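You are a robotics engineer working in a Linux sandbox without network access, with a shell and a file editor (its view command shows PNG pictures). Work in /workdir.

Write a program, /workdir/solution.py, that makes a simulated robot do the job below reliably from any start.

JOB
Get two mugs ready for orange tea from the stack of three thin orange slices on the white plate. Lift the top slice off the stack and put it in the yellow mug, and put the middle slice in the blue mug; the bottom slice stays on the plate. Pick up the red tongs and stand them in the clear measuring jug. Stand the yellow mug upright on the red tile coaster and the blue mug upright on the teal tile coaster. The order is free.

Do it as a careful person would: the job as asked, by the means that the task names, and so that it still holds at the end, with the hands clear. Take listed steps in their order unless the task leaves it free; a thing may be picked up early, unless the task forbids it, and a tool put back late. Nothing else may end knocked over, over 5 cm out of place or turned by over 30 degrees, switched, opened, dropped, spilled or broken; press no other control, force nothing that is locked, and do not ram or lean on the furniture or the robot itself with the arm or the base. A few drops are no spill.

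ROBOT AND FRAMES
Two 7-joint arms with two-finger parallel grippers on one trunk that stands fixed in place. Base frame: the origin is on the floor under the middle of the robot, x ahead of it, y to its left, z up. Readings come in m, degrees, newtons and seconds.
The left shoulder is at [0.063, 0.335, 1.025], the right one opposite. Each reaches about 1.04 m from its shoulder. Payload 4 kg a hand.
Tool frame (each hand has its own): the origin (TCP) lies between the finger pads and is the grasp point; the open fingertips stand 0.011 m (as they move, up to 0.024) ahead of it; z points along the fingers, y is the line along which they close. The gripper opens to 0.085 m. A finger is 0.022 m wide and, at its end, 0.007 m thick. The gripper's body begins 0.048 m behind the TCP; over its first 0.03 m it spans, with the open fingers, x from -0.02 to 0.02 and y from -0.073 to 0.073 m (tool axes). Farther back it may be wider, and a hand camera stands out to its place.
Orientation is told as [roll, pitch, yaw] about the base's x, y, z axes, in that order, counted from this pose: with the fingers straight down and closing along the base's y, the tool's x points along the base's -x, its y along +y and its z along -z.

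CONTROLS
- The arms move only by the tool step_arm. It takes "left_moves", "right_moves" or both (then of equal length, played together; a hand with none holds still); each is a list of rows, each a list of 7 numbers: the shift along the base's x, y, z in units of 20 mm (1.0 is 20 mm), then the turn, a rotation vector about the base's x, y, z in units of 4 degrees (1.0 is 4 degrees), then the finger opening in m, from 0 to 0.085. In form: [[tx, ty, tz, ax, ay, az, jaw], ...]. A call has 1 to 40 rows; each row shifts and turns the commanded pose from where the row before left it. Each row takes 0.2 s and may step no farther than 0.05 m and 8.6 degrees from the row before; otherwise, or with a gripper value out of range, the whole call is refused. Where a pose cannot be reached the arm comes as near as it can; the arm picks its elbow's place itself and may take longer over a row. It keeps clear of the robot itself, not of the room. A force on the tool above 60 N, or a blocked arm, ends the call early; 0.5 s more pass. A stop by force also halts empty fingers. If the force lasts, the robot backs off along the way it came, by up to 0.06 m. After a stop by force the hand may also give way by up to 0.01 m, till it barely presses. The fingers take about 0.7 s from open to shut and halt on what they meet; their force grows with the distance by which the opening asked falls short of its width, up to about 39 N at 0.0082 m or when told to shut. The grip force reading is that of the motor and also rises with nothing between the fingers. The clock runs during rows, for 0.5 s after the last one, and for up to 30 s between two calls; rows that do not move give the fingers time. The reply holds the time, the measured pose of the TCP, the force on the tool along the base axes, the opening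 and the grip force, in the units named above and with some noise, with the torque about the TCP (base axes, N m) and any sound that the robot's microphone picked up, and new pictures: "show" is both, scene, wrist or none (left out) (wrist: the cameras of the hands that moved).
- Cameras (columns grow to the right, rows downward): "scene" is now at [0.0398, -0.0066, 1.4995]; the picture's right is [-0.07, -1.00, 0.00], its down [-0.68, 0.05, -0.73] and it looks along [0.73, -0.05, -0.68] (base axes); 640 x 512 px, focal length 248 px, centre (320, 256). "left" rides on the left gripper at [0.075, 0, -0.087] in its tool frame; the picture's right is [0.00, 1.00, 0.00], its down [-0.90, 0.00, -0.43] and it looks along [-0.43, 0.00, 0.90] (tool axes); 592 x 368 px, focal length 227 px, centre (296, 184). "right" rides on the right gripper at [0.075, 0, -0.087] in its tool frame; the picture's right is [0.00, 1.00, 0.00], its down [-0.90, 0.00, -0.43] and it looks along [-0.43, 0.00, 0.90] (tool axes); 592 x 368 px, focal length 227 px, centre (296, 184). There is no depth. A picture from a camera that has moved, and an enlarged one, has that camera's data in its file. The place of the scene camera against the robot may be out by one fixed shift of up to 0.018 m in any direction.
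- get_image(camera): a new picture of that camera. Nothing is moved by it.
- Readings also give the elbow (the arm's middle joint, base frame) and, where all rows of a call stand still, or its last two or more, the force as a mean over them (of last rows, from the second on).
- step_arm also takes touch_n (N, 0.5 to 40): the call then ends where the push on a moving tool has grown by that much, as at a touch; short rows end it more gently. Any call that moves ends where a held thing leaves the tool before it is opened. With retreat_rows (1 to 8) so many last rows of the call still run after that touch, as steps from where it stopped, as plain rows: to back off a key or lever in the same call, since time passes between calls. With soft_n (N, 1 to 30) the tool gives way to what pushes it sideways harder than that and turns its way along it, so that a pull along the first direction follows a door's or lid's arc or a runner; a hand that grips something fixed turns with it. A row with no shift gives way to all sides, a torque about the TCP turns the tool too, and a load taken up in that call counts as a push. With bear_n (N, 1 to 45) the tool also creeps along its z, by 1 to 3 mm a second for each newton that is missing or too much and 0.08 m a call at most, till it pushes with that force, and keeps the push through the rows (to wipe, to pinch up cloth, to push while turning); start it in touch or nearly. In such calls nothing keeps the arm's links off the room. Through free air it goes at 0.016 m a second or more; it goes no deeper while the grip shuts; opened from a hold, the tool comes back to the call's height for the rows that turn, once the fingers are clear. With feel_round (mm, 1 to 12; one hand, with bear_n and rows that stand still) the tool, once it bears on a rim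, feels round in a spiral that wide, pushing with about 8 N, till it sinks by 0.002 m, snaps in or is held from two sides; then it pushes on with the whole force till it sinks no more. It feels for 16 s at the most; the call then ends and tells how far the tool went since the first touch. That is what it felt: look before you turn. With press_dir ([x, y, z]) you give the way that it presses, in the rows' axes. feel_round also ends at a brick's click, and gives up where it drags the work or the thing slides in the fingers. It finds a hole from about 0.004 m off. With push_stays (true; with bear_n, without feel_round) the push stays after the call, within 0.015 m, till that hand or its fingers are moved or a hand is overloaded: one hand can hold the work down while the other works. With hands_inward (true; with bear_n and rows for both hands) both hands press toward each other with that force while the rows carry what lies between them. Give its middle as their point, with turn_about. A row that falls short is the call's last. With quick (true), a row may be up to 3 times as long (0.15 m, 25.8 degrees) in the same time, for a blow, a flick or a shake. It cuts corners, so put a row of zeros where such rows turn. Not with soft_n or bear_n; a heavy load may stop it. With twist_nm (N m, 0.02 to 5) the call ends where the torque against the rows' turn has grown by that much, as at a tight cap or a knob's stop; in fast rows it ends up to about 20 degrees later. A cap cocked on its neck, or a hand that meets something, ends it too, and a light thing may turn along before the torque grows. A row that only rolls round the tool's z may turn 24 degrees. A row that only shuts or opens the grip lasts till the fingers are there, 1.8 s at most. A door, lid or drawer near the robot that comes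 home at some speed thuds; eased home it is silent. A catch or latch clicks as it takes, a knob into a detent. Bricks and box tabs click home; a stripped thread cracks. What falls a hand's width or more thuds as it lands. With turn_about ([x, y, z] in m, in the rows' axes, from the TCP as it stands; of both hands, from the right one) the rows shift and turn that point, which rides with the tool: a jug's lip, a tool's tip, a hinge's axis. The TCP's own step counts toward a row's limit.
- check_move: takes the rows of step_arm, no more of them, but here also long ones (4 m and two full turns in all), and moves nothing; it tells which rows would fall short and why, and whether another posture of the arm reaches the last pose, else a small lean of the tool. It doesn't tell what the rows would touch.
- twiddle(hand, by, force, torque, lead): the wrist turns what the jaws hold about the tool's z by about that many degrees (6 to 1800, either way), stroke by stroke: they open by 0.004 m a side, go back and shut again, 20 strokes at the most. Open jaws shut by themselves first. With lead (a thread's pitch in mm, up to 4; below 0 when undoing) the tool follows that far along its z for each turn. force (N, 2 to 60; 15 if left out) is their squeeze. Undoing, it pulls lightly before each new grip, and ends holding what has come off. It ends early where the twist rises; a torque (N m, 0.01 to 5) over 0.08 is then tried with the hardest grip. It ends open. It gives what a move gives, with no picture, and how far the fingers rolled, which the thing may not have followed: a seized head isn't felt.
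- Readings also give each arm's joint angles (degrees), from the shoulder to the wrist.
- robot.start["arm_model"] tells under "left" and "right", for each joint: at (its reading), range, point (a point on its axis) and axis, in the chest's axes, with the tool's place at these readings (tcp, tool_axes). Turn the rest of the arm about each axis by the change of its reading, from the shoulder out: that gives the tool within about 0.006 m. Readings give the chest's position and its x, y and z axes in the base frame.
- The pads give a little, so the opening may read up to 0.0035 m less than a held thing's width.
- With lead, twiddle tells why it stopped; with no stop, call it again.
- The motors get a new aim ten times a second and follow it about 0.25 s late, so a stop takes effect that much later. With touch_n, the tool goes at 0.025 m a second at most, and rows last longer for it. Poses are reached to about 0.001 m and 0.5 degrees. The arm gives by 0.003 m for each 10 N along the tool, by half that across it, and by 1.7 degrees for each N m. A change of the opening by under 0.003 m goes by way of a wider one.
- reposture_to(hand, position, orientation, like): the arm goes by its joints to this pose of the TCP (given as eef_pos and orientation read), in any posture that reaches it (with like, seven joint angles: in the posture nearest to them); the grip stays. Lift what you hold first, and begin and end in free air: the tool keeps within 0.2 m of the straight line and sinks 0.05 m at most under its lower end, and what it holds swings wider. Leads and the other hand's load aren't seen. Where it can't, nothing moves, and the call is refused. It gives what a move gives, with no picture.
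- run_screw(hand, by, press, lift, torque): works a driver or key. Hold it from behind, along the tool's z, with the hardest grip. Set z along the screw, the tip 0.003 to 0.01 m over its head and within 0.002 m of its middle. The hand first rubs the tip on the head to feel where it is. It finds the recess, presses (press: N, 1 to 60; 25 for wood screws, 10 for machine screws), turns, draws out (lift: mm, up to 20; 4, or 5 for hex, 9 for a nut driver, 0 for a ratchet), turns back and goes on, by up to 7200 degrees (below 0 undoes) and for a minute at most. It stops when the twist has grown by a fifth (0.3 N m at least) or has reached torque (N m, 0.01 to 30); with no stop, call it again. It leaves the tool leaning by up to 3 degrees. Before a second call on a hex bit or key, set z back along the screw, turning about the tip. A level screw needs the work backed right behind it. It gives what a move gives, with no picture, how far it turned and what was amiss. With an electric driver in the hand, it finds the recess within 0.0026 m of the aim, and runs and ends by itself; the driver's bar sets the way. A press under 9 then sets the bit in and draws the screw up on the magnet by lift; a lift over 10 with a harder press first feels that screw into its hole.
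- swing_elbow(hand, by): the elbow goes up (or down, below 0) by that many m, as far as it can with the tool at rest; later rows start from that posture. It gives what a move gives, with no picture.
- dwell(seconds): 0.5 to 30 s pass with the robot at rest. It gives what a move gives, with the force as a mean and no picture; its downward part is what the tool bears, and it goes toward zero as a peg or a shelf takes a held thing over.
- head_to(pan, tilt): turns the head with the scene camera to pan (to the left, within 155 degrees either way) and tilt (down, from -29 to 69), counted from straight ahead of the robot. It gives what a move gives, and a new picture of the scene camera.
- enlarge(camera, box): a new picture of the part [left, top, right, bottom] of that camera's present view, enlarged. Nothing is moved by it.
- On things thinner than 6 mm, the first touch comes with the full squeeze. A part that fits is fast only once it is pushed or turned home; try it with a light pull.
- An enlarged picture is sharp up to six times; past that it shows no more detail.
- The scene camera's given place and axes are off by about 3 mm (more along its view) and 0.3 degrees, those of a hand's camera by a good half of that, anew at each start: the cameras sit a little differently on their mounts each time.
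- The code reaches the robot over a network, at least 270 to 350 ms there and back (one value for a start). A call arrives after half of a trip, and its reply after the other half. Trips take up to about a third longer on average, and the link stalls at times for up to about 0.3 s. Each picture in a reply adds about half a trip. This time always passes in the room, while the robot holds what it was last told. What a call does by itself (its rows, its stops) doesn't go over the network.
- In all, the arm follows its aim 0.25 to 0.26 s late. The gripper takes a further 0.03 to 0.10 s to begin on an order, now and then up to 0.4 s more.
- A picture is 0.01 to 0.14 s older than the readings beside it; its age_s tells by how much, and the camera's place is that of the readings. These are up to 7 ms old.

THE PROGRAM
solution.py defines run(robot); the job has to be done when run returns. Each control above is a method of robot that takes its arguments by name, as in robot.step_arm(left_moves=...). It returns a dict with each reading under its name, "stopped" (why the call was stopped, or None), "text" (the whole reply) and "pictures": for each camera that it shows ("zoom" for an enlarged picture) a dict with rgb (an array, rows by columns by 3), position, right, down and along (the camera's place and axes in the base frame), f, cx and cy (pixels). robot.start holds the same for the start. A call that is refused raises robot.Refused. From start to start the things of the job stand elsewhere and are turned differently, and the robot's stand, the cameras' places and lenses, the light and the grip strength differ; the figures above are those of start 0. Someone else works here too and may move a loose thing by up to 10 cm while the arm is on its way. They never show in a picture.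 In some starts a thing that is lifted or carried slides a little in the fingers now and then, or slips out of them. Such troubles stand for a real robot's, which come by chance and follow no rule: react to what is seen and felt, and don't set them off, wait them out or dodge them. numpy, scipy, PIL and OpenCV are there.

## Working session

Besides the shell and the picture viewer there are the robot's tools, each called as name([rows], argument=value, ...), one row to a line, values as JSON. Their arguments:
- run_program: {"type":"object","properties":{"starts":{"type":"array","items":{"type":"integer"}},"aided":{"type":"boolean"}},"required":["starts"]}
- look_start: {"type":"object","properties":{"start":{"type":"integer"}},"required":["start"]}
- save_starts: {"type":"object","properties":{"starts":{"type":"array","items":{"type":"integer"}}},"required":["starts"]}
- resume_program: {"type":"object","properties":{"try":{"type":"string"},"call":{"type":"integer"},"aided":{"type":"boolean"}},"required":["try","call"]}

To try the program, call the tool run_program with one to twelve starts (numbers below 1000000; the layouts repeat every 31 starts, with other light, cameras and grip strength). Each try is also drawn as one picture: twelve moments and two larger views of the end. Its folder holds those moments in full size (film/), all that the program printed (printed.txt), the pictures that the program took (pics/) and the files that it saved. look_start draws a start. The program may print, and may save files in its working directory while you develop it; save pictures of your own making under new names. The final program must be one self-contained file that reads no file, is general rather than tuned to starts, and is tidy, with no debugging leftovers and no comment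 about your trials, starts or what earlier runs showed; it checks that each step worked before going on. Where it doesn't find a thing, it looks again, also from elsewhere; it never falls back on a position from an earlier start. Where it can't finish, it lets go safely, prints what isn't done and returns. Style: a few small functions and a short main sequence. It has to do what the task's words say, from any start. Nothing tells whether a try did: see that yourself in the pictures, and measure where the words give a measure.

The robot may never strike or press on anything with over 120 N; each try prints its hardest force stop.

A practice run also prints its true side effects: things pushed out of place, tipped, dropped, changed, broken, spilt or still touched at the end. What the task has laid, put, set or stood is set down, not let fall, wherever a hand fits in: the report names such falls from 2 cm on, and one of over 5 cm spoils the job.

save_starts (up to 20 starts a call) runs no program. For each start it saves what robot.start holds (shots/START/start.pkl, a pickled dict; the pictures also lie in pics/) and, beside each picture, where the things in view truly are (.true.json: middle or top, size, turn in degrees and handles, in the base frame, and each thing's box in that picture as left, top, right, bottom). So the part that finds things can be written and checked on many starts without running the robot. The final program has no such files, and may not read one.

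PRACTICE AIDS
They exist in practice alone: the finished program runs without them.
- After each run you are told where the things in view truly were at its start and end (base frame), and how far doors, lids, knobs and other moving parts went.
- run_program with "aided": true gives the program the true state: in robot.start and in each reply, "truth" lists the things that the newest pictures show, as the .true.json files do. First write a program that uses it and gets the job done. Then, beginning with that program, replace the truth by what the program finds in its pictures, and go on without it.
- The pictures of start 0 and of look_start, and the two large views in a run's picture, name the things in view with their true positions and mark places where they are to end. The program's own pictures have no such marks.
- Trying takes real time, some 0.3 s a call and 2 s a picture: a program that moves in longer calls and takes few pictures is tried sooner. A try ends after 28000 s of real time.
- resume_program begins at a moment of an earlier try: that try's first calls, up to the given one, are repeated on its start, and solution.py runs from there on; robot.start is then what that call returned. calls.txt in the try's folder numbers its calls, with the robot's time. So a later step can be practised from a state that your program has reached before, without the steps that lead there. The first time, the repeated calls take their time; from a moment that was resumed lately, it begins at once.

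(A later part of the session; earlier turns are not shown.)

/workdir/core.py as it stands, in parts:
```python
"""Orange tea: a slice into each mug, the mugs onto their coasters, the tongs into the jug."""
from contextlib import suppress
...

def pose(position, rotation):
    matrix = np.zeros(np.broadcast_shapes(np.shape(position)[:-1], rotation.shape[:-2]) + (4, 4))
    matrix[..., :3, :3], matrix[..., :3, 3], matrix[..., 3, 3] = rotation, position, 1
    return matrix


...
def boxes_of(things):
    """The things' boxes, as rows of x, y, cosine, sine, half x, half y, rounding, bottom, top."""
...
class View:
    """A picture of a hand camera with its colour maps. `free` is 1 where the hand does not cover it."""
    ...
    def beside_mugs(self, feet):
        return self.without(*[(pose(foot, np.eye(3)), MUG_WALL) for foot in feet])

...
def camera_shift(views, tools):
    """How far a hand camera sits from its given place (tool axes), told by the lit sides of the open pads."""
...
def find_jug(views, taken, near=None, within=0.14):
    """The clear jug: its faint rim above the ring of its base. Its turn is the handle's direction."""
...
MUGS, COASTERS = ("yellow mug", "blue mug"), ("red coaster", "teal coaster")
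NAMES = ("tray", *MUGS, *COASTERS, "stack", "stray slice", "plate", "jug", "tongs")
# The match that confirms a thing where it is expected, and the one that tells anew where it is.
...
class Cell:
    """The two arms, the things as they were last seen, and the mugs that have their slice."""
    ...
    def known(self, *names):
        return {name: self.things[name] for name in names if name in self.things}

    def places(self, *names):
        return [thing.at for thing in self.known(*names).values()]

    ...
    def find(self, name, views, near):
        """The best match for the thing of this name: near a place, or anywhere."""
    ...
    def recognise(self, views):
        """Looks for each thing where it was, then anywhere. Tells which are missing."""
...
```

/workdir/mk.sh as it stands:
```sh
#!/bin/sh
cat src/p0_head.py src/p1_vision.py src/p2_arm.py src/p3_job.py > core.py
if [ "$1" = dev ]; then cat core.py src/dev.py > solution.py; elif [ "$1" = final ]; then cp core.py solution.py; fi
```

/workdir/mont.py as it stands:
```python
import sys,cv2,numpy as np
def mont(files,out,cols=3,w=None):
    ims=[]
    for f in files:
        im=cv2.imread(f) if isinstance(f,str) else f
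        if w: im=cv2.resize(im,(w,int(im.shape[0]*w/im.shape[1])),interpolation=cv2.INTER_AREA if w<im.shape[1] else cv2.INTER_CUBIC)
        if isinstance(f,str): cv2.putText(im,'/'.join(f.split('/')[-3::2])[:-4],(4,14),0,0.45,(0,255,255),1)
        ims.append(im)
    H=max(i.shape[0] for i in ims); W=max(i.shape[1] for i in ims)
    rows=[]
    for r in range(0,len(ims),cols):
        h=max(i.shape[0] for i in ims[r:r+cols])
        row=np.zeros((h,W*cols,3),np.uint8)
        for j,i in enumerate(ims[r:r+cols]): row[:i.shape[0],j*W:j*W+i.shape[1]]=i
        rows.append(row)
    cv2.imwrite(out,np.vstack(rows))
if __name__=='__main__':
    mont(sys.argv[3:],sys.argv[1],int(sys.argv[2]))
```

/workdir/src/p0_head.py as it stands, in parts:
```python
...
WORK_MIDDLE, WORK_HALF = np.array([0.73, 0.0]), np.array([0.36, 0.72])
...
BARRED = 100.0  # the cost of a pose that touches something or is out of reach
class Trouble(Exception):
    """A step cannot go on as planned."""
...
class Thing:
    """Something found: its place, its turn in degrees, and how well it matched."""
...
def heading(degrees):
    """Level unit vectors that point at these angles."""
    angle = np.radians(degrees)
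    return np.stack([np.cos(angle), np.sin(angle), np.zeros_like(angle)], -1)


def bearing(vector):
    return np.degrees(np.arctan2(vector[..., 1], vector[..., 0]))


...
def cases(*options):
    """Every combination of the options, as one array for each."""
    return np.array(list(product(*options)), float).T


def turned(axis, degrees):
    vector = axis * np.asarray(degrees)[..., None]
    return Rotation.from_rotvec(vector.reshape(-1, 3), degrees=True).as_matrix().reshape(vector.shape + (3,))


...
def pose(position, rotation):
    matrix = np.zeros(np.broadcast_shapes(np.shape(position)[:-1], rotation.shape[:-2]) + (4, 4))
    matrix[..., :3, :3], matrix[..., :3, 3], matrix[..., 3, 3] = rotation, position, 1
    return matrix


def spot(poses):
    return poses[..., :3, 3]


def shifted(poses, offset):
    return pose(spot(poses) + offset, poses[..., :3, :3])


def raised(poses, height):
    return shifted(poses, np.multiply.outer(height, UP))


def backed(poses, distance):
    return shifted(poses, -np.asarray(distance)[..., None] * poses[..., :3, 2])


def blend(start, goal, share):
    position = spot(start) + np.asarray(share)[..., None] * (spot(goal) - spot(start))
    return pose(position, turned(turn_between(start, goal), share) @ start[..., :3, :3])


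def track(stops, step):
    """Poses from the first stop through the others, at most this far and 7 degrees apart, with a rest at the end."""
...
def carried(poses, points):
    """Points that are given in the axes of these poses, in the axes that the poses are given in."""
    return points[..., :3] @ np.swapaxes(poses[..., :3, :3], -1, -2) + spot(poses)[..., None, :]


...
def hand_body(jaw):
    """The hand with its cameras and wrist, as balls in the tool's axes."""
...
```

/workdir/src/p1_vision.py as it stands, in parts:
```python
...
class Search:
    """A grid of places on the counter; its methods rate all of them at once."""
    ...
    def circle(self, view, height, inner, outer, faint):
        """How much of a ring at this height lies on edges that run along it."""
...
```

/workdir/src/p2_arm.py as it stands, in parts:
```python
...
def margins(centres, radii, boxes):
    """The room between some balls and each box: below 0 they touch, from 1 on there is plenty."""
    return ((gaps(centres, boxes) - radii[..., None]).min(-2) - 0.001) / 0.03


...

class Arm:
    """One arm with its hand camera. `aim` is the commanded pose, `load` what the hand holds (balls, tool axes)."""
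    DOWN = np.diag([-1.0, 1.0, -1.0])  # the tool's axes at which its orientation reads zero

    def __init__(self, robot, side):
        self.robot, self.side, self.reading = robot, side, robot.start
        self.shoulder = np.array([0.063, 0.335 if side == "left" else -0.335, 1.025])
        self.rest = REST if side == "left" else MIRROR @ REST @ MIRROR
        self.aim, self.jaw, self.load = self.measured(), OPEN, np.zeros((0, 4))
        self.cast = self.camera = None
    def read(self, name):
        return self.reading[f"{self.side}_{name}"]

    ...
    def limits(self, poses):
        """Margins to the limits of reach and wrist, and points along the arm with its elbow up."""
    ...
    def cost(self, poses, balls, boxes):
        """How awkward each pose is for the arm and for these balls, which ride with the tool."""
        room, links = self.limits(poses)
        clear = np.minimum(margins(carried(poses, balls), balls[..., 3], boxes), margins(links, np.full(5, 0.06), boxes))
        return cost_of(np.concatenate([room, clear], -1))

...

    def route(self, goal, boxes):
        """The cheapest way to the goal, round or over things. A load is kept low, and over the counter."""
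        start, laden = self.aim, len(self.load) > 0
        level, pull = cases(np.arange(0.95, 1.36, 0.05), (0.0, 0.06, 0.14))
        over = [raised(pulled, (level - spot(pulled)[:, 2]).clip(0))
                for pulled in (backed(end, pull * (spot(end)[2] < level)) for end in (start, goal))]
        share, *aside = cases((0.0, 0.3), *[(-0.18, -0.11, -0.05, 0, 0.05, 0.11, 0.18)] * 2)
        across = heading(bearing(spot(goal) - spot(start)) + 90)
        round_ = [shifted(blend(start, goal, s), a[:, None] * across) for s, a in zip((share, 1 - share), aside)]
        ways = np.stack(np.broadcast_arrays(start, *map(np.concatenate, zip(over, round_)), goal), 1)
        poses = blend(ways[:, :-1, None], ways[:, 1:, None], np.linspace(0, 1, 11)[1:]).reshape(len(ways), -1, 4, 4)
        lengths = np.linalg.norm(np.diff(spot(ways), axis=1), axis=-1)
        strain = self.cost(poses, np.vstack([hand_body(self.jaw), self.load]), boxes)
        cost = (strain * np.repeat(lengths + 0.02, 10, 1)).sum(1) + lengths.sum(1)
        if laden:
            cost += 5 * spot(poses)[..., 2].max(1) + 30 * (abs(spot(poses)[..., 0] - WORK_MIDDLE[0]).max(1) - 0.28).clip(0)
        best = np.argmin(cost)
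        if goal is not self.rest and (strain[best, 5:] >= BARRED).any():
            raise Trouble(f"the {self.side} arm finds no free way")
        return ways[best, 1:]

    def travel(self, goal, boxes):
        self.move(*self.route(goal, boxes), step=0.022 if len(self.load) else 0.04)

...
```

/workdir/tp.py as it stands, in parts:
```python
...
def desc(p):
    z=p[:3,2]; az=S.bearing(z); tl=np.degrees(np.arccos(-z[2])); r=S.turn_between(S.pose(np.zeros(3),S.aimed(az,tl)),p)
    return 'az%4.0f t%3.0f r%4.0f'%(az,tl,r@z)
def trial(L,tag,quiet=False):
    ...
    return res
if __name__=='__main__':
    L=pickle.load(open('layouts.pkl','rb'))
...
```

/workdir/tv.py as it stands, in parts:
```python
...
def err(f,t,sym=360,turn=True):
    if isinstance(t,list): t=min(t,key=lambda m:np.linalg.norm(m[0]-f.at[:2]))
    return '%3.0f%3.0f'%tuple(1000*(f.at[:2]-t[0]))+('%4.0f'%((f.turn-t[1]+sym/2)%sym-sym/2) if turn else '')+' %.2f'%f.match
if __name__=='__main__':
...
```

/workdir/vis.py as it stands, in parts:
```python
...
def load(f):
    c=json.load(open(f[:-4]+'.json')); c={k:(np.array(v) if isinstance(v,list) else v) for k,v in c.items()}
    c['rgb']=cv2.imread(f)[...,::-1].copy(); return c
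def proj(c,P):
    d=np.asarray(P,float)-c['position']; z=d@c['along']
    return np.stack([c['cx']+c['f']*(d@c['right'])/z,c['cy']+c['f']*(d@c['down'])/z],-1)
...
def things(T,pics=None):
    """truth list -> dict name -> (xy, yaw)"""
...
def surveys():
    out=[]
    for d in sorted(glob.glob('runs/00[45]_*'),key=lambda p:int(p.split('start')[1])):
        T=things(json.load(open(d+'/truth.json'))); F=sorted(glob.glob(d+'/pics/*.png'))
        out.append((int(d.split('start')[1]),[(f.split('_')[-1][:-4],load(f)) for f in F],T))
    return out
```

```bash
cd /workdir && sed -i 's/w=arm.route(S.raised(p,e.entry),cell.boxes(e.load))/w=arm.route(S.raised(p,e.entry),e.boxes_on_the_way())/; s/arm.aim=e.standoff(p); arm.load/arm.aim=e.retreat(p); arm.load/' tp.py && time python3 tp.py
```

```text
0 stack yellow r 0.4 az   0 t  0 r -15 | az   0 t  0 r -15 rise 0.07 len 0.53 1.2s
0 stack blue m r 0.5 az   0 t  0 r -45 | az   0 t  0 r -45 rise 0.08 len 0.35 1.2s
0 yellow red co r 0.2 az  12 t 35 r   0 | az  19 t 35 r  -0 rise 0.00 len 0.39 0.7s
0 blue m teal c l 0.1 az -84 t 35 r  -0 | az -89 t 35 r   0 rise 0.00 len 0.16 0.6s
0 tongs jug l 1.8 az  16 t 25 r  -0 | az -60 t 82 r 180 rise 0.29 len 0.47 tips pitch 25 roll 0 0.7s
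2 stack yellow r 0.4 az   0 t  0 r -60 | az   0 t  0 r -60 rise 0.07 len 0.44 1.1s
2 stack blue m r 0.5 az   0 t  0 r -45 | az   0 t  0 r -45 rise 0.08 len 0.38 1.1s
2 yellow red co r 0.1 az  72 t 45 r   0 | az  64 t 45 r  -0 rise 0.00 len 0.32 0.7s
2 blue m teal c r 0.1 az  48 t 45 r   0 | az  44 t 45 r   0 rise 0.00 len 0.18 0.6s
2 tongs jug l 2.4 az  29 t 25 r   0 | az -75 t 48 r 180 rise 0.28 len 0.39 HINGE pitch 25 roll 0 !!! the left arm finds no free way 0.7s
3 stack yellow r 0.4 az   0 t  0 r  30 | az   0 t  0 r  30 rise 0.07 len 0.46 1.1s
3 stack blue m r 0.5 az   0 t  0 r -15 | az   0 t  0 r -15 rise 0.08 len 0.29 1.1s
3 blue m teal c r 0.2 az  36 t 35 r   0 | az  32 t 35 r   0 rise 0.00 len 0.35 0.7s
3 yellow red co r 0.2 az  84 t 35 r   0 | az  80 t 35 r   0 rise 0.00 len 0.14 0.6s
3 tongs jug l 2.0 az 108 t 15 r 180 | az -30 t 58 r  -0 rise 0.30 len 0.54 tips pitch 15 roll -0 0.7s
4 stack yellow r 0.4 az   0 t  0 r -45 | az   0 t  0 r -45 rise 0.07 len 0.59 1.1s
4 stack blue m r 0.5 az   0 t  0 r -15 | az   0 t  0 r -15 rise 0.08 len 0.44 1.1s
4 blue m teal c r 0.7 az  12 t 54 r   0 | az  10 t 54 r  -0 rise 0.00 len 0.34 0.7s
4 yellow red co r 0.4 az  48 t 54 r   0 | az  25 t 54 r  -0 rise 0.00 len 0.35 0.6s
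4 tongs jug l 4.0 az  34 t 55 r   0 | az  45 t 52 r 180 rise 0.31 len 0.55 HINGE pitch 55 roll 0 0.7s
5 stack yellow r 0.4 az   0 t  0 r -60 | az  60 t  8 r  -0 rise 0.07 len 0.52 1.1s
5 stack blue m r 0.5 az   0 t  0 r -60 | az   0 t  0 r -60 rise 0.08 len 0.37 1.2s
5 yellow red co r 0.3 az  60 t 35 r   0 | az  57 t 35 r   0 rise 0.00 len 0.38 0.7s
5 blue m teal c r 0.2 az  60 t 35 r   0 | az  57 t 35 r   0 rise 0.00 len 0.44 0.7s
5 tongs jug l 2.3 az  21 t 25 r  -0 | az -75 t 48 r 180 rise 0.28 len 0.41 HINGE pitch 25 roll 0 0.8s
6 stack yellow r 0.4 az   0 t  0 r  45 | az   0 t  0 r  45 rise 0.07 len 0.49 1.2s
6 stack blue m r 0.5 az   0 t  0 r  15 | az   0 t  0 r  15 rise 0.08 len 0.33 1.2s
6 blue m teal c l 0.3 az -36 t 54 r   0 | az -40 t 54 r  -0 rise 0.00 len 0.39 0.7s
6 yellow red co r 0.4 az  84 t 25 r  -0 | az  70 t 25 r  -0 rise 0.00 len 0.27 0.7s
6 tongs jug l 2.7 az  -3 t 25 r   0 | az  30 t 82 r-180 rise 0.30 len 0.49 HINGE pitch 25 roll 0 !!! the left arm finds no free way 0.8s
7 stack yellow r 0.4 az   0 t  0 r -15 | az   0 t  0 r -15 rise 0.07 len 0.65 1.2s
7 stack blue m r 0.5 az   0 t  0 r -15 | az   0 t  0 r -15 rise 0.08 len 0.37 1.2s
7 yellow red co r 0.1 az  36 t 35 r   0 | az  34 t 35 r   0 rise 0.00 len 0.32 0.7s
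7 blue m teal c r 0.2 az  24 t 35 r   0 | az  23 t 35 r   0 rise 0.00 len 0.16 0.8s
7 tongs jug l 2.5 az  -3 t 25 r   0 | az  60 t 82 r-180 rise 0.30 len 0.66 HINGE pitch 25 roll 0 0.9s
8 stack yellow r 0.4 az   0 t  0 r -60 | az   0 t  0 r -60 rise 0.07 len 0.71 1.3s
8 stack blue m r 0.5 az   0 t  0 r -30 | az   0 t  0 r -30 rise 0.08 len 0.36 1.3s
8 yellow red co r 0.5 az  72 t 35 r   0 | az  42 t 35 r   0 rise 0.00 len 0.37 0.8s
8 blue m teal c l 0.1 az -84 t 35 r  -0 | az -78 t 35 r  -0 rise 0.00 len 0.18 0.8s
8 tongs jug l 2.4 az  26 t 25 r   0 | az -75 t 82 r 180 rise 0.30 len 0.46 HINGE pitch 25 roll 0 0.8s
9 stack yellow r 0.7 az   0 t  0 r -45 | az  45 t 24 r  -0 rise 0.08 len 0.59 1.2s
9 stack blue m r 0.5 az   0 t  0 r   0 | az   0 t  0 r   0 rise 0.08 len 0.36 1.2s
9 yellow red co r 0.3 az  24 t 45 r   0 | az  28 t 45 r   0 rise 0.00 len 0.47 0.7s
9 blue m teal c l 0.1 az -36 t 35 r   0 | az -31 t 35 r   0 rise 0.00 len 0.32 0.7s
9 tongs jug l 1.9 az   5 t 25 r  -0 | az  90 t 48 r-180 rise 0.30 len 0.41 tips pitch 25 roll 0 0.8s
10 stack yellow r 0.4 az   0 t  0 r -15 | az  15 t  8 r   0 rise 0.07 len 0.62 1.2s
10 stack blue m r 0.5 az   0 t  0 r -15 | az   0 t  0 r -15 rise 0.08 len 0.27 1.2s
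10 blue m teal c r 0.2 az -12 t 35 r  -0 | az -10 t 35 r   0 rise 0.00 len 0.31 0.8s
10 yellow red co r 0.2 az  36 t 35 r   0 | az  35 t 35 r  -0 rise 0.00 len 0.19 0.8s
10 tongs jug l 1.9 az -47 t 25 r   0 | az  60 t 48 r 180 rise 0.30 len 0.38 tips pitch 25 roll 0 0.9s
11 stack yellow r 0.4 az   0 t  0 r -15 | az  15 t  8 r   0 rise 0.07 len 0.59 1.4s
11 stack blue m r 0.5 az   0 t  0 r  30 | az   0 t  0 r  30 rise 0.08 len 0.33 1.6s
11 blue m teal c l 0.9 az -24 t 54 r  -0 | az -20 t 54 r  -0 rise 0.00 len 0.40 0.9s
11 yellow red co l 1.0 az   0 t 45 r   0 | az -17 t 45 r  -0 rise 0.01 len 0.43 0.9s
11 tongs jug r 3.1 az  63 t 43 r 140 | az  45 t 72 r  -0 rise 0.32 len 0.77 tips pitch 35 roll -26 1.1s
12 stack yellow r 0.4 az   0 t  0 r -60 | az  60 t  8 r  -0 rise 0.07 len 0.54 1.4s
12 stack blue m r 0.5 az   0 t  0 r  15 | az   0 t  0 r  15 rise 0.08 len 0.35 1.6s
12 yellow red co r 0.5 az  60 t 45 r   0 | az  41 t 45 r  -0 rise 0.00 len 0.39 0.9s
12 blue m teal c r 0.2 az   0 t 35 r   0 | az   6 t 35 r  -0 rise 0.00 len 0.21 0.8s
12 tongs jug l 1.8 az -53 t 25 r   0 | az  60 t 82 r-180 rise 0.29 len 0.47 tips pitch 25 roll 0 1.0s
13 stack yellow r 0.4 az   0 t  0 r -30 | az   0 t  0 r -30 rise 0.07 len 0.56 1.5s
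13 stack blue m r 0.5 az   0 t  0 r -60 | az   0 t  0 r -60 rise 0.08 len 0.36 1.3s
13 yellow red co r 0.2 az  36 t 35 r   0 | az  31 t 35 r  -0 rise 0.00 len 0.28 0.9s
13 blue m teal c l 0.1 az -72 t 35 r  -0 | az -75 t 35 r   0 rise 0.00 len 0.12 0.9s
13 tongs jug l 2.7 az-103 t 18 r -36 | az  45 t 92 r 180 rise 0.28 len 0.51 tips pitch 15 roll 10 0.9s
14 stack yellow r 0.6 az   0 t  0 r   0 | az   0 t  0 r   0 rise 0.07 len 0.52 1.4s
14 stack blue m r 0.7 az   0 t  0 r -45 | az  45 t  8 r   0 rise 0.08 len 0.37 1.7s
14 blue m teal c r 0.8 az  36 t 54 r   0 | az  31 t 54 r   0 rise 0.00 len 0.27 1.0s
14 yellow red co l 0.1 az -24 t 45 r   0 | az -24 t 45 r  -0 rise 0.00 len 0.23 0.9s
14 tongs jug l 3.4  !!! the left arm finds no free way 0.9s
15 stack yellow r 0.5 az   0 t  0 r -45 | az  45 t  8 r   0 rise 0.07 len 0.51 1.6s
15 stack blue m r 0.5 az   0 t  0 r -60 | az   0 t  0 r -60 rise 0.08 len 0.36 1.5s
15 blue m teal c l 0.3 az -60 t 45 r   0 | az -33 t 45 r  -0 rise 0.00 len 0.41 0.8s
15 yellow red co l 0.1 az -12 t 35 r  -0 | az -17 t 35 r  -0 rise 0.00 len 0.26 0.8s
15 tongs jug l 2.1 az  70 t 32 r 138 | az -15 t 48 r  -0 rise 0.30 len 0.56 tips pitch 25 roll -21 0.9s
17 stack yellow r 0.4 az   0 t  0 r -15 | az   0 t  0 r -15 rise 0.07 len 0.47 1.4s
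17 stack blue m r 0.5 az   0 t  0 r -60 | az   0 t  0 r -60 rise 0.08 len 0.36 1.4s
17 yellow red co l 0.4 az -24 t 35 r  -0 | az -19 t 35 r   0 rise 0.00 len 0.26 0.9s
17 blue m teal c l 0.2 az -72 t 35 r  -0 | az -60 t 35 r  -0 rise 0.00 len 0.24 0.8s
17 tongs jug l 2.4 az -58 t 32 r-138 | az -30 t 48 r  -0 rise 0.30 len 0.49 tips pitch 25 roll 21 0.9s
real	1m20.108s
user	1m13.511s
sys	0m6.753s
```

```bash
cd /workdir && cat > t5.py <<'EOF'
import pickle,core as S,numpy as np,sys,tp
L=pickle.load(open('layouts.pkl','rb'))
orig=S.Arm.route
def route(self,goal,boxes):
    try: return orig(self,goal,boxes)
    except S.Trouble:
        print('   route fail from',np.round(S.spot(self.aim),3),tp.desc(self.aim),'to',np.round(S.spot(goal),3),tp.desc(goal))
        keep=self.rest; self.rest=goal; w=orig(self,goal,boxes); self.rest=keep
        tr=S.track([self.aim,*w],.04); balls=np.vstack([S.hand_body(self.jaw),self.load])
        room,links=self.limits(tr); m=S.margins(S.carried(tr,balls),balls[:,3],boxes); ml=S.margins(links,np.full(5,.06),boxes)
        for p,r,a,b in zip(tr,room,m,ml): print('     ',np.round(S.spot(p),2),tp.desc(p),np.round(r,2),a.argmin(),'%.2f'%a.min(),b.argmin(),'%.2f'%b.min())
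        raise
S.Arm.route=route
for s in map(int,sys.argv[1:]): print(s,{k:(np.round(v[0][:2],2),round(v[1])) for k,v in L[s].items()}); tp.trial(L[s],s,True)
EOF
python3 t5.py 14 2 6
```

```text
14 {'yellow mug': (array([ 0.49, -0.01]), -24), 'blue mug': (array([ 0.67, -0.13]), 89), 'red coaster': (array([0.71, 0.08]), 0), 'teal coaster': (array([ 0.94, -0.14]), 54), 'stack': (array([ 0.72, -0.41]), 0), 'plate': (array([ 0.73, -0.38]), 0), 'jug': (array([0.65, 0.28]), 58), 'tongs': (array([0.87, 0.09]), -70), 'tray': (array([0.7 , 0.42]), 0)}
   route fail from [0.845 0.155 0.948] az -55 t 36 r-162 to [0.667 0.301 1.251] az  45 t 38 r  -0
      [0.85 0.15 0.95] az -55 t 36 r-162 [0.44 7.24 8.01 3.29 0.26] 8 0.85 8 4.01
      [0.81 0.14 0.97] az -54 t 32 r-156 [0.72 6.96 7.78 3.28 0.35] 8 1.03 8 5.07
      [0.78 0.13 0.99] az -50 t 28 r-148 [0.96 6.69 7.59 3.22 0.43] 1 0.52 8 6.19
      [0.75 0.12 1.02] az -46 t 24 r-138 [1.14 6.43 7.44 3.1  0.5 ] 1 -0.17 8 7.26
      [0.72 0.11 1.04] az -38 t 21 r-126 [1.28 6.17 7.34 2.93 0.58] 0 0.20 8 8.32
      [0.7  0.11 1.06] az -28 t 18 r-112 [1.26 6.02 7.36 2.69 0.65] 0 0.41 9 9.21
      [0.68 0.11 1.08] az -16 t 17 r -96 [1.23 5.87 7.38 2.45 0.71] 0 0.68 9 10.09
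      [0.66 0.12 1.1 ] az  -2 t 16 r -78 [1.2  5.72 7.4  2.21 0.73] 0 1.09 9 10.96
      [0.65 0.12 1.12] az  11 t 17 r -61 [1.18 5.57 7.42 1.97 0.75] 0 1.56 13 11.42
      [0.63 0.12 1.14] az  22 t 19 r -46 [1.16 5.43 7.43 1.74 0.77] 0 2.11 13 11.66
      [0.61 0.12 1.16] az  30 t 22 r -34 [1.15 5.29 7.44 1.51 0.8 ] 0 2.72 13 11.90
      [0.62 0.15 1.17] az  35 t 24 r -26 [1.06 5.24 7.51 1.42 0.89] 0 2.18 13 11.90
      [0.63 0.18 1.19] az  38 t 27 r -19 [0.98 5.19 7.58 1.36 0.97] 0 2.05 13 11.91
      [0.64 0.21 1.21] az  41 t 29 r -14 [0.92 5.14 7.62 1.34 1.05] 9 1.82 13 11.92
      [0.65 0.24 1.22] az  43 t 32 r  -9 [0.87 5.09 7.66 1.37 1.13] 9 0.65 13 11.94
      [0.66 0.27 1.24] az  44 t 35 r  -4 [0.84 5.04 7.69 1.43 1.22] 8 0.42 13 11.97
      [0.67 0.3  1.25] az  45 t 38 r   0 [0.82 4.99 7.7  1.53 1.3 ] 8 0.85 13 12.00
      [0.67 0.3  1.25] az  45 t 38 r  -0 [0.82 4.99 7.7  1.53 1.3 ] 8 0.85 13 12.00
14 tongs jug l 3.4  !!! the left arm finds no free way 0.9s
2 {'yellow mug': (array([0.44, 0.06]), 92), 'blue mug': (array([ 0.56, -0.01]), 52), 'red coaster': (array([0.72, 0.11]), 64), 'teal coaster': (array([ 0.71, -0.12]), 72), 'stack': (array([ 0.5 , -0.31]), 0), 'plate': (array([ 0.51, -0.28]), 0), 'jug': (array([0.45, 0.38]), -84), 'tongs': (array([0.69, 0.38]), -151), 'tray': (array([0.69, 0.52]), 0)}
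   route fail from [0.433 0.451 1.147] az -75 t 48 r 180 to [0.35 0.6  1.25] az  40 t 20 r   0
      [0.43 0.45 1.15] az -75 t 48 r 180 [3.82 4.49 5.31 0.54 0.73] 13 -0.33 13 5.86
      [0.42 0.46 1.15] az -76 t 44 r-176 [3.61 4.39 5.47 0.45 0.82] 13 -0.24 13 6.03
      [0.41 0.46 1.16] az -78 t 39 r-172 [3.45 4.26 5.6  0.39 0.93] 13 -0.15 13 6.21
      [0.39 0.47 1.17] az -78 t 35 r-168 [3.32 4.1  5.7  0.34 1.03] 13 0.11 13 6.42
      [0.38 0.48 1.18] az -79 t 30 r-164 [3.24 3.92 5.77 0.32 1.15] 13 0.46 13 6.64
      [0.37 0.49 1.18] az -78 t 26 r-158 [3.19 3.7  5.8  0.33 1.26] 13 0.74 13 6.89
      [0.36 0.49 1.19] az -76 t 22 r-152 [3.19 3.46 5.81 0.36 1.37] 13 1.02 13 7.17
      [0.34 0.5  1.2 ] az -72 t 17 r-143 [3.22 3.2  5.78 0.42 1.49] 13 1.28 13 7.46
      [0.33 0.51 1.21] az -64 t 13 r-131 [3.29 2.92 5.73 0.5  1.6 ] 13 1.57 13 7.78
      [0.32 0.51 1.21] az -49 t 10 r-111 [3.39 2.62 5.65 0.61 1.71] 13 1.88 13 8.11
      [0.31 0.52 1.22] az -23 t  8 r -81 [3.52 2.31 5.54 0.75 1.82] 13 2.21 13 8.46
      [0.29 0.53 1.23] az   6 t  9 r -47 [3.68 1.98 5.41 0.9  1.93] 13 2.59 13 8.80
      [0.28 0.53 1.24] az  25 t 12 r -24 [3.87 1.66 5.27 1.07 2.04] 13 3.01 13 9.14
      [0.27 0.54 1.24] az  35 t 16 r -10 [4.07 1.33 5.11 1.26 2.09] 13 3.46 13 9.45
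      [0.25 0.55 1.25] az  40 t 20 r   0 [4.28 1.01 4.93 1.46 1.98] 13 3.94 13 9.69
      [0.29 0.56 1.25] az  40 t 20 r   0 [3.98 1.43 5.18 1.58 2.03] 13 3.65 13 9.34
      [0.32 0.58 1.25] az  40 t 20 r   0 [3.62 1.87 5.46 1.65 2.06] 13 3.52 13 8.90
      [0.35 0.6  1.25] az  40 t 20 r   0 [3.22 2.31 5.79 1.69 2.09] 13 3.53 13 8.40
      [0.35 0.6  1.25] az  40 t 20 r   0 [3.22 2.31 5.79 1.69 2.09] 13 3.53 13 8.40
2 tongs jug l 2.4 az  29 t 25 r   0 | az -75 t 48 r 180 rise 0.28 len 0.39 HINGE pitch 25 roll 0 !!! the left arm finds no free way 1.0s
6 {'yellow mug': (array([ 0.5 , -0.04]), -70), 'blue mug': (array([ 0.46, -0.22]), -44), 'red coaster': (array([ 0.68, -0.24]), 54), 'teal coaster': (array([ 0.85, -0.12]), 34), 'stack': (array([ 0.56, -0.46]), 0), 'plate': (array([ 0.58, -0.43]), 0), 'jug': (array([0.52, 0.15]), -89), 'tongs': (array([0.75, 0.26]), 177), 'tray': (array([0.7 , 0.47]), 0)}
   route fail from [0.348 0.051 1.096] az  30 t 82 r-180 to [0.35 0.6  1.25] az  40 t 20 r   0
      [0.35 0.05 1.1 ] az  30 t 82 r-180 [6.63 4.22 3.05 0.78 0.71] 13 2.20 13 9.38
      [0.32 0.05 1.1 ] az  30 t 82 r-180 [6.65 4.22 3.04 0.66 0.77] 13 2.82 13 9.66
      [0.3  0.05 1.1 ] az  30 t 82 r-180 [6.62 4.23 3.06 0.53 0.82] 13 3.49 13 9.93
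      [0.31 0.07 1.1 ] az  26 t 81 r-175 [7.5  3.74 2.36 0.77 0.73] 13 2.94 13 10.09
      [0.32 0.09 1.11] az  23 t 80 r-169 [8.34 3.25 1.69 0.99 0.63] 13 2.43 13 10.25
      [0.33 0.12 1.11] az  19 t 79 r-164 [9.12 2.76 1.06 1.2  0.51] 13 1.96 13 10.32
      [0.34 0.14 1.12] az  16 t 78 r-159 [9.83 2.27 0.5  1.41 0.38] 13 1.53 13 10.00
      [0.34 0.16 1.13] az  13 t 76 r-153 [10.42  1.78  0.02  1.62  0.23] 13 1.18 13 9.62
      [0.35 0.18 1.13] az  10 t 73 r-148 [10.87  1.3  -0.34  1.84  0.05] 13 0.91 13 9.31
      [0.36 0.2  1.14] az   7 t 71 r-143 [11.14  0.85 -0.55  2.12 -0.16] 13 0.76 13 9.09
      [0.37 0.23 1.15] az   5 t 68 r-138 [11.21  0.42 -0.61  2.54 -0.39] 13 0.73 13 8.96
      [0.38 0.25 1.15] az   2 t 66 r-133 [11.08  0.05 -0.5   3.22 -0.22] 13 0.83 13 8.92
      [0.39 0.27 1.16] az   0 t 63 r-128 [10.76 -0.2  -0.25  4.31  0.03] 13 1.07 13 8.97
      [0.4  0.29 1.16] az  -2 t 59 r-123 [10.28 -0.27  0.13  5.53  0.26] 13 1.43 13 9.10
      [0.41 0.31 1.17] az  -4 t 56 r-118 [ 9.69 -0.13  0.6   5.76  0.46] 13 1.90 13 9.31
      [0.42 0.34 1.18] az  -5 t 53 r-113 [9.02 0.16 1.14 5.2  0.62] 13 2.45 13 9.58
      [0.43 0.36 1.18] az  -6 t 49 r-108 [8.3  0.5  1.72 4.65 0.76] 13 3.08 13 9.90
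      [0.44 0.38 1.19] az  -7 t 46 r-102 [7.54 0.87 2.33 4.21 0.88] 13 3.76 13 10.25
      [0.45 0.4  1.19] az  -7 t 42 r -96 [6.78 1.25 2.94 3.84 0.99] 13 4.47 13 10.63
      [0.46 0.42 1.2 ] az  -6 t 38 r -90 [6.02 1.62 3.55 3.51 1.1 ] 11 4.86 13 11.02
      [0.47 0.45 1.21] az  -5 t 35 r -83 [5.27 1.99 4.14 3.2  1.21] 11 4.56 13 11.41
      [0.47 0.47 1.21] az  -3 t 31 r -75 [4.56 2.34 4.71 2.9  1.31] 11 4.46 13 11.54
      [0.48 0.49 1.22] az   0 t 28 r -67 [3.87 2.68 5.26 2.61 1.42] 11 4.53 13 11.17
      [0.49 0.51 1.23] az   5 t 25 r -57 [3.23 3.01 5.78 2.33 1.53] 11 4.65 13 10.80
      [0.5  0.53 1.23] az  11 t 23 r -45 [2.62 3.32 6.26 2.07 1.65] 11 4.80 13 10.42
      [0.51 0.56 1.24] az  20 t 21 r -31 [2.07 3.62 6.7  1.81 1.77] 11 4.98 13 10.04
      [0.52 0.58 1.24] az  29 t 20 r -16 [1.57 3.9  7.11 1.57 1.89] 11 5.20 13 9.66
      [0.53 0.6  1.25] az  40 t 20 r   0 [1.11 4.16 7.47 1.34 1.97] 11 5.36 13 9.27
      [0.49 0.6  1.25] az  40 t 20 r   0 [1.61 3.77 7.07 1.5  2.  ] 11 5.37 13 9.85
      [0.46 0.6  1.25] az  40 t 20 r   0 [2.07 3.38 6.7  1.6  2.04] 11 5.55 13 10.34
      [0.42 0.6  1.25] az  40 t 20 r  -0 [2.5  3.01 6.36 1.66 2.08] 11 5.96 13 10.76
      [0.39 0.6  1.25] az  40 t 20 r  -0 [2.88 2.65 6.06 1.69 2.13] 11 6.51 13 11.10
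      [0.35 0.6  1.25] az  40 t 20 r  -0 [3.22 2.31 5.79 1.69 2.09] 11 7.21 13 11.34
      [0.35 0.6  1.25] az  40 t 20 r   0 [3.22 2.31 5.79 1.69 2.09] 11 7.21 13 11.34
6 tongs jug l 2.7 az  -3 t 25 r   0 | az  30 t 82 r-180 rise 0.30 len 0.49 HINGE pitch 25 roll 0 !!! the left arm finds no free way 0.9s
```

```bash
cd /workdir && python3 - <<'EOF'
p='src/p2_arm.py'; s=open(p).read()
a=s.index('    def route(self, goal, boxes):'); b=s.index('    def travel(self')
s=s[:a]+'''    def way_costs(self, ways, boxes):
        """The cost of each way, and whether it is free. A load is kept low, and over the counter."""
        poses = blend(ways[:, :-1, None], ways[:, 1:, None], np.linspace(0, 1, 11)[1:]).reshape(len(ways), -1, 4, 4)
        lengths = np.linalg.norm(np.diff(spot(ways), axis=1), axis=-1)
        strain = self.cost(poses, np.vstack([hand_body(self.jaw), self.load]), boxes)
        costs = (strain * np.repeat(lengths + 0.02, 10, 1)).sum(1) + lengths.sum(1)
        if len(self.load):
            costs += 5 * spot(poses)[..., 2].max(1) + 30 * (abs(spot(poses)[..., 0] - WORK_MIDDLE[0]).max(1) - 0.28).clip(0)
        under_way = np.linalg.norm(spot(poses) - spot(self.aim), axis=-1) > 0.05
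        return costs, ~(under_way & (strain >= BARRED)).any(1)

    def route(self, goal, boxes):
        """The stops of the cheapest way to the goal. The way to rest is taken even if it is tight."""
        ways, chance = plain_ways(self.aim, goal), np.random.default_rng(0)
        for _ in range(8):
            costs, free = self.way_costs(ways, boxes)
            best = np.argmin(costs)
            if free[best]:
                return ways[best, 1:]
            ways = varied(ways[best], chance)
        if goal is not self.rest:
            raise Trouble(f"the {self.side} arm finds no free way")
        return ways[0, 1:]

'''+s[b:]
s=s.replace('''class Arm:
''','''def plain_ways(start, goal):
    """Ways with two stops between start and goal: over things, and round them."""
    level, pull = cases(np.arange(0.95, 1.36, 0.05), (0.0, 0.06, 0.14))
    over = [raised(pulled, (level - spot(pulled)[:, 2]).clip(0))
            for pulled in (backed(end, pull * (spot(end)[2] < level)) for end in (start, goal))]
    share, *aside = cases((0.0, 0.3), *[(-0.18, -0.11, -0.05, 0, 0.05, 0.11, 0.18)] * 2)
    across = heading(bearing(spot(goal) - spot(start)) + 90)
    around = [shifted(blend(start, goal, s), a[:, None] * across) for s, a in zip((share, 1 - share), aside)]
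    return np.stack(np.broadcast_arrays(start, *map(np.concatenate, zip(over, around)), goal), 1)


def varied(way, chance, count=120):
    """This way, and others with its inner stops shifted and turned."""
    shift, turn = chance.normal(size=(2, count, 4, 3)) * np.outer(np.linspace(0, 1, count), (0, 1, 1, 0))[..., None]
    return pose(spot(way) + 0.09 * shift, turned(turn, 25) @ way[:, :3, :3])


class Arm:
''',1)
open(p,'w').write(s)
EOF
./mk.sh dev && python3 t5.py 14 2 6 | cut -c1-200; python3 tp.py 14 2 6 | grep tongs
```

```text
14 {'yellow mug': (array([ 0.49, -0.01]), -24), 'blue mug': (array([ 0.67, -0.13]), 89), 'red coaster': (array([0.71, 0.08]), 0), 'teal coaster': (array([ 0.94, -0.14]), 54), 'stack': (array([ 0.72, -
2 {'yellow mug': (array([0.44, 0.06]), 92), 'blue mug': (array([ 0.56, -0.01]), 52), 'red coaster': (array([0.72, 0.11]), 64), 'teal coaster': (array([ 0.71, -0.12]), 72), 'stack': (array([ 0.5 , -0.3
6 {'yellow mug': (array([ 0.5 , -0.04]), -70), 'blue mug': (array([ 0.46, -0.22]), -44), 'red coaster': (array([ 0.68, -0.24]), 54), 'teal coaster': (array([ 0.85, -0.12]), 34), 'stack': (array([ 0.56
2 tongs jug l 2.4 az  29 t 25 r   0 | az -75 t 48 r 180 rise 0.28 len 0.39 HINGE pitch 25 roll 0 0.9s
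6 tongs jug l 2.7 az  -3 t 25 r   0 | az  30 t 82 r-180 rise 0.30 len 0.49 HINGE pitch 25 roll 0 1.0s
14 tongs jug l 3.4 az -55 t 36 r-162 | az  45 t 38 r  -0 rise 0.30 len 0.57 tips pitch 35 roll 10 1.0s
```

```bash
cd /workdir && cat > tv2.py <<'EOF'
import sys,time,glob,re,os
from vis import *
import core as S
AL=np.array([-.4312,0,.9023]); DN=np.array([-.9023,0,-.4312]); CM=np.array([[0,1.,0],DN,AL])
def tool(p):
    R=np.array([p['right'],p['down'],p['along']]).T@CM; M=np.eye(4); M[:3,:3]=R; M[:3,3]=p['position']-R@[.075,0,-.087]; return M
def err(f,t,sym=360,turn=True):
    if isinstance(t,list): t=min(t,key=lambda m:np.linalg.norm(m[0]-f.at[:2]))
    return '%3.0f%3.0f'%tuple(1000*(f.at[:2]-t[0]))+('%4.0f'%((f.turn-t[1]+sym/2)%sym-sym/2) if turn else '')+' %.2f'%f.match
def run_views(d):
    cal={}
    for h in('left','right'):
        p=load([f for f in sorted(glob.glob(d+'/pics/*_%s.png'%h))][1]); v=S.View(p,.085); cal[h]=(S.camera_shift([v],[tool(p)]),v.cast)
    def mk(f,jaw=.085):
        if '/' not in f: f=d+'/pics/'+f+'.png'
        p=load(f); sh,cast=cal[f.split('_')[-1][:-4]]; return S.View(p,jaw,tool(p)[:3,:3]@sh,cast)
    return mk
def newcell():
    c=S.Cell.__new__(S.Cell); c.things={}; c.filled=set(); return c
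if __name__=='__main__':
    for s,P,T in surveys():
        t=time.time(); vs=[]
        for h in('left','right'):
            ps=[p for c,p in P[3:] if c==h][:2]; v=S.View(ps[0],.085); sh=S.camera_shift([v],[tool(ps[0])])
            vs+=[S.View(p,.085,tool(p)[:3,:3]@sh,v.cast) for p in ps]
        c=newcell(); miss=c.recognise(vs); dt=time.time()-t; K=c.things
        st=c.find('stray slice',vs,None)
        j2=S.find_jug([v.beside_mugs(c.places(*S.MUGS)) for v in vs],S.boxes_of(c.known('tray','plate','jug',*S.MUGS,*S.COASTERS)))
        g=lambda n,*a,**k: err(K[n],*a,**k) if n in K else '---'
        print('%2d'%s,'Y',g('yellow mug',T['mugs']),'|B',g('blue mug',T['mugs']),'|R',g('red coaster',T['coasters'],90),'|T',g('teal coaster',T['coasters'],90),'|J',g('jug',T['jug']),'%.2f'%j2.match,'|t',g('tongs',T['tongs']),'|s',g('stack',T['slice'],turn=0),'|p',g('plate',(T['slice'][0]+[.017,.03],0),turn=0),'stray %.2f'%st.match,[m for m in miss if m!='stray slice'],'%.1fs'%dt,flush=True)
EOF
python3 tv2.py
```

```text
 0 Y  -2 -0  -1 0.73 |B  -2  0   3 0.65 |R   1  2   0 0.86 |T   0  1  -0 0.81 |J  -3 -1  -3 0.60 0.25 |t   4  6   1 0.98 |s   4 -3 0.76 |p   3  2 0.70 stray 0.00 [] 5.4s
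 2 Y  -3  0  -4 0.68 |B   2 -2   4 0.74 |R   0  0  -0 0.85 |T   0  1   0 0.76 |J   1 -1   0 0.37 0.28 |t   3  0  -2 0.96 |s  -1 -0 0.69 |p  -3  1 0.68 stray 0.00 [] 4.4s
 3 Y  -3 -0   0 0.74 |B  -1 -1  -4 0.77 |R  -3  0   0 0.86 |T  -1  1   2 0.82 |J  -2 -5  15 0.40 0.21 |t  -5  3   0 0.97 |s   1 -3 0.77 |p  -0 -1 0.68 stray 0.00 [] 4.4s
 4 Y  -0 -1   1 0.79 |B  -0 -1  -6 0.81 |R   0  0  -0 0.87 |T   0  0  -0 0.86 |J  -0  1   3 0.61 0.19 |t   7 -1  -0 0.95 |s   1 -2 0.85 |p   0  1 0.63 stray 0.00 [] 4.4s
 5 Y  -1 -3   5 0.70 |B  -1 -0   1 0.72 |R  -2 -2  -0 0.86 |T  -1 -1   0 0.77 |J  -2 -0   3 0.59 0.29 |t   3 -2   0 0.96 |s  -1 -5 0.59 |p  -1 -2 0.68 stray 0.00 [] 4.3s
 6 Y  -1 -1   2 0.73 |B  -0 -0   4 0.73 |R   1  2  -0 0.79 |T   1  1  -0 0.83 |J  -0 -0   5 0.72 0.24 |t   4  3  -0 0.89 |s   3 -1 0.86 |p  -0  2 0.63 stray 0.00 [] 4.3s
 7 Y  -2  2  -2 0.71 |B   2 -1-125 0.71 |R   0  1   0 0.89 |T  -0  1   0 0.73 |J  -2 -0   1 0.48 0.20 |t   1 -2   0 0.97 |s   1 -2 0.85 |p  -0  2 0.67 stray 0.00 [] 4.2s
 8 Y   2 -1   6 0.79 |B   2  0   2 0.63 |R  -1  1  -0 0.77 |T  -1  0   0 0.76 |J  -2 -2   0 0.60 0.18 |t   5  2  -0 0.94 |s   2 -2 0.91 |p   0 -1 0.58 stray 0.00 [] 4.2s
 9 Y  -1  0   0 0.77 |B   2 -2   1 0.70 |R   0  1  -0 0.88 |T  -0  0   0 0.83 |J --- 0.29 |t   0  9   0 0.88 |s  -1 -0 0.77 |p  -0  6 0.67 stray 0.00 ['jug'] 4.1s
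10 Y  -3 -1   3 0.72 |B  -2 -1  -2 0.66 |R  -1 -1  -1 0.87 |T  -1  0  -0 0.87 |J  -2 -0   2 0.65 0.19 |t   5  2   0 0.96 |s   1 -4 0.87 |p  -0  0 0.71 stray 0.00 [] 4.2s
11 Y   2 -3  -1 0.77 |B   2 -3   0 0.76 |R  -1  0   1 0.86 |T   0 -0  -0 0.87 |J  -0 -1   2 0.54 0.24 |t   1  3   1 0.89 |s   2 -3 0.72 |p  -2  3 0.69 stray 0.00 [] 4.0s
12 Y  -3  2   5 0.73 |B  -3 -1  -6 0.73 |R  -3  1   0 0.84 |T  -3  1   1 0.78 |J  -2 -1   2 0.38 0.33 |t   3  8   0 0.92 |s  -2  1 0.81 |p  -3  3 0.68 stray 0.00 [] 4.2s
13 Y  -2  1   7 0.71 |B   3  1   1 0.66 |R  -1  1   0 0.88 |T   0  1   0 0.84 |J   1  0   0 0.64 0.22 |t   5  3  -0 0.98 |s   0 -1 0.90 |p   0  2 0.60 stray 0.00 [] 4.1s
14 Y  -2 -1   0 0.73 |B  -1 -1  -1 0.75 |R   0  1  -1 0.88 |T  -2  1   0 0.83 |J  -2 -1  -1 0.62 0.19 |t   6  1   0 0.95 |s  -0 -2 0.62 |p  -4  2 0.68 stray 0.00 [] 4.1s
15 Y   1 -2  -1 0.71 |B   1  0  -1 0.74 |R   1  1  -1 0.88 |T   1  0   1 0.82 |J  -0 -1   5 0.42 0.29 |t   1  5  -0 0.96 |s   0 -2 0.77 |p  -0  2 0.70 stray 0.00 [] 4.1s
17 Y  -2 -2  -3 0.79 |B  -1 -0   4 0.75 |R   0  0   0 0.90 |T  -1  0   0 0.87 |J  -1 -1  -1 0.62 0.19 |t   7  4   1 0.95 |s   3 -2 0.86 |p  -0  1 0.68 stray 0.00 [] 4.0s
```

```bash
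cd /workdir && cat crop.py && cat > t6.py <<'EOF'
from tv2 import *
rows=[]
for s,P,T in surveys():
    if s not in (2,9,12,3,15): continue
    vs=[];pp=[]
    for h in('left','right'):
        ps=[p for c,p in P[3:] if c==h][:2]; v=S.View(ps[0],.085); sh=S.camera_shift([v],[tool(ps[0])]); pp+=ps
        vs+=[S.View(p,.085,tool(p)[:3,:3]@sh,v.cast) for p in ps]
    c=newcell(); miss=c.recognise(vs); J=S.Thing(np.append(T['jug'][0],.875),T['jug'][1]); c.things['jug']=J
    j2=S.find_jug([v.beside_mugs(c.places(*S.MUGS)) for v in vs],S.boxes_of(c.known('tray','plate','jug',*S.MUGS,*S.COASTERS)))
    se=S.Search(J.at,.004,.001)
    print(s,np.round(J.at[:2],2),'false',np.round(j2.at[:2],2),'%.2f'%j2.match,[( '%.2f/%.2f'%(se.circle(v,S.JUG_HEIGHT,.0565,.0605,.04).max(),se.circle(v,.004,.039,.049,.04).max())) for v in vs])
    ims=[]
    for p in pp[:3]:
        im=p['rgb'].copy()
        for th,col in ((j2,(255,0,255)),):
            for r,z in ((.0585,.145),(.044,.004)):
                for q in proj(p,th.at+S.heading(np.arange(0,360,20.))*r+z*S.UP): 
                    if abs(q).max()<2000: cv2.circle(im,tuple(int(x) for x in q),1,col,-1)
        ims.append(im)
    rows.append(np.hstack(ims))
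cv2.imwrite('v/j.png',np.vstack(rows[:4])[...,::-1])
EOF
python3 t6.py
```

```text
import sys,glob,numpy as np,cv2
from vis import *
from mont import mont
def crops(files,P,half=.09,size=300):
    out=[]
    for f in files:
        c=load(f); d=np.array(P)-c['position']
        if d@c['along']<.03: continue
        u,v=proj(c,P); r=int(c['f']*half/np.linalg.norm(d))
        H,W=c['rgb'].shape[:2]
        if not(0<u<W and 0<v<H): continue
        im=cv2.copyMakeBorder(c['rgb'][...,::-1],r,r,r,r,0)[int(v):int(v)+2*r,int(u):int(u)+2*r]
        im=cv2.resize(im,(size,size),interpolation=cv2.INTER_CUBIC); cv2.putText(im,f.split('/')[1][3:]+' '+f.split('/')[-1][:-4],(3,12),0,.4,(0,255,255),1); out.append(im)
    return out
2 [0.45 0.38] false [ 0.45 -0.14] 0.28 ['0.34/0.47', '0.00/0.00', '0.00/0.13', '0.00/0.00']
3 [0.45 0.39] false [ 0.45 -0.52] 0.21 ['0.35/0.46', '0.00/0.00', '0.00/0.25', '0.00/0.00']
9 [0.47 0.42] false [ 0.78 -0.01] 0.20 ['0.23/0.42', '0.00/0.00', '0.00/0.01', '0.00/0.00']
12 [0.47 0.36] false [ 0.45 -0.19] 0.33 ['0.38/0.50', '0.00/0.11', '0.00/0.38', '0.00/0.04']
15 [0.51 0.42] false [0.8  0.53] 0.29 ['0.42/0.53', '0.00/0.00', '0.00/0.20', '0.00/0.00']
```

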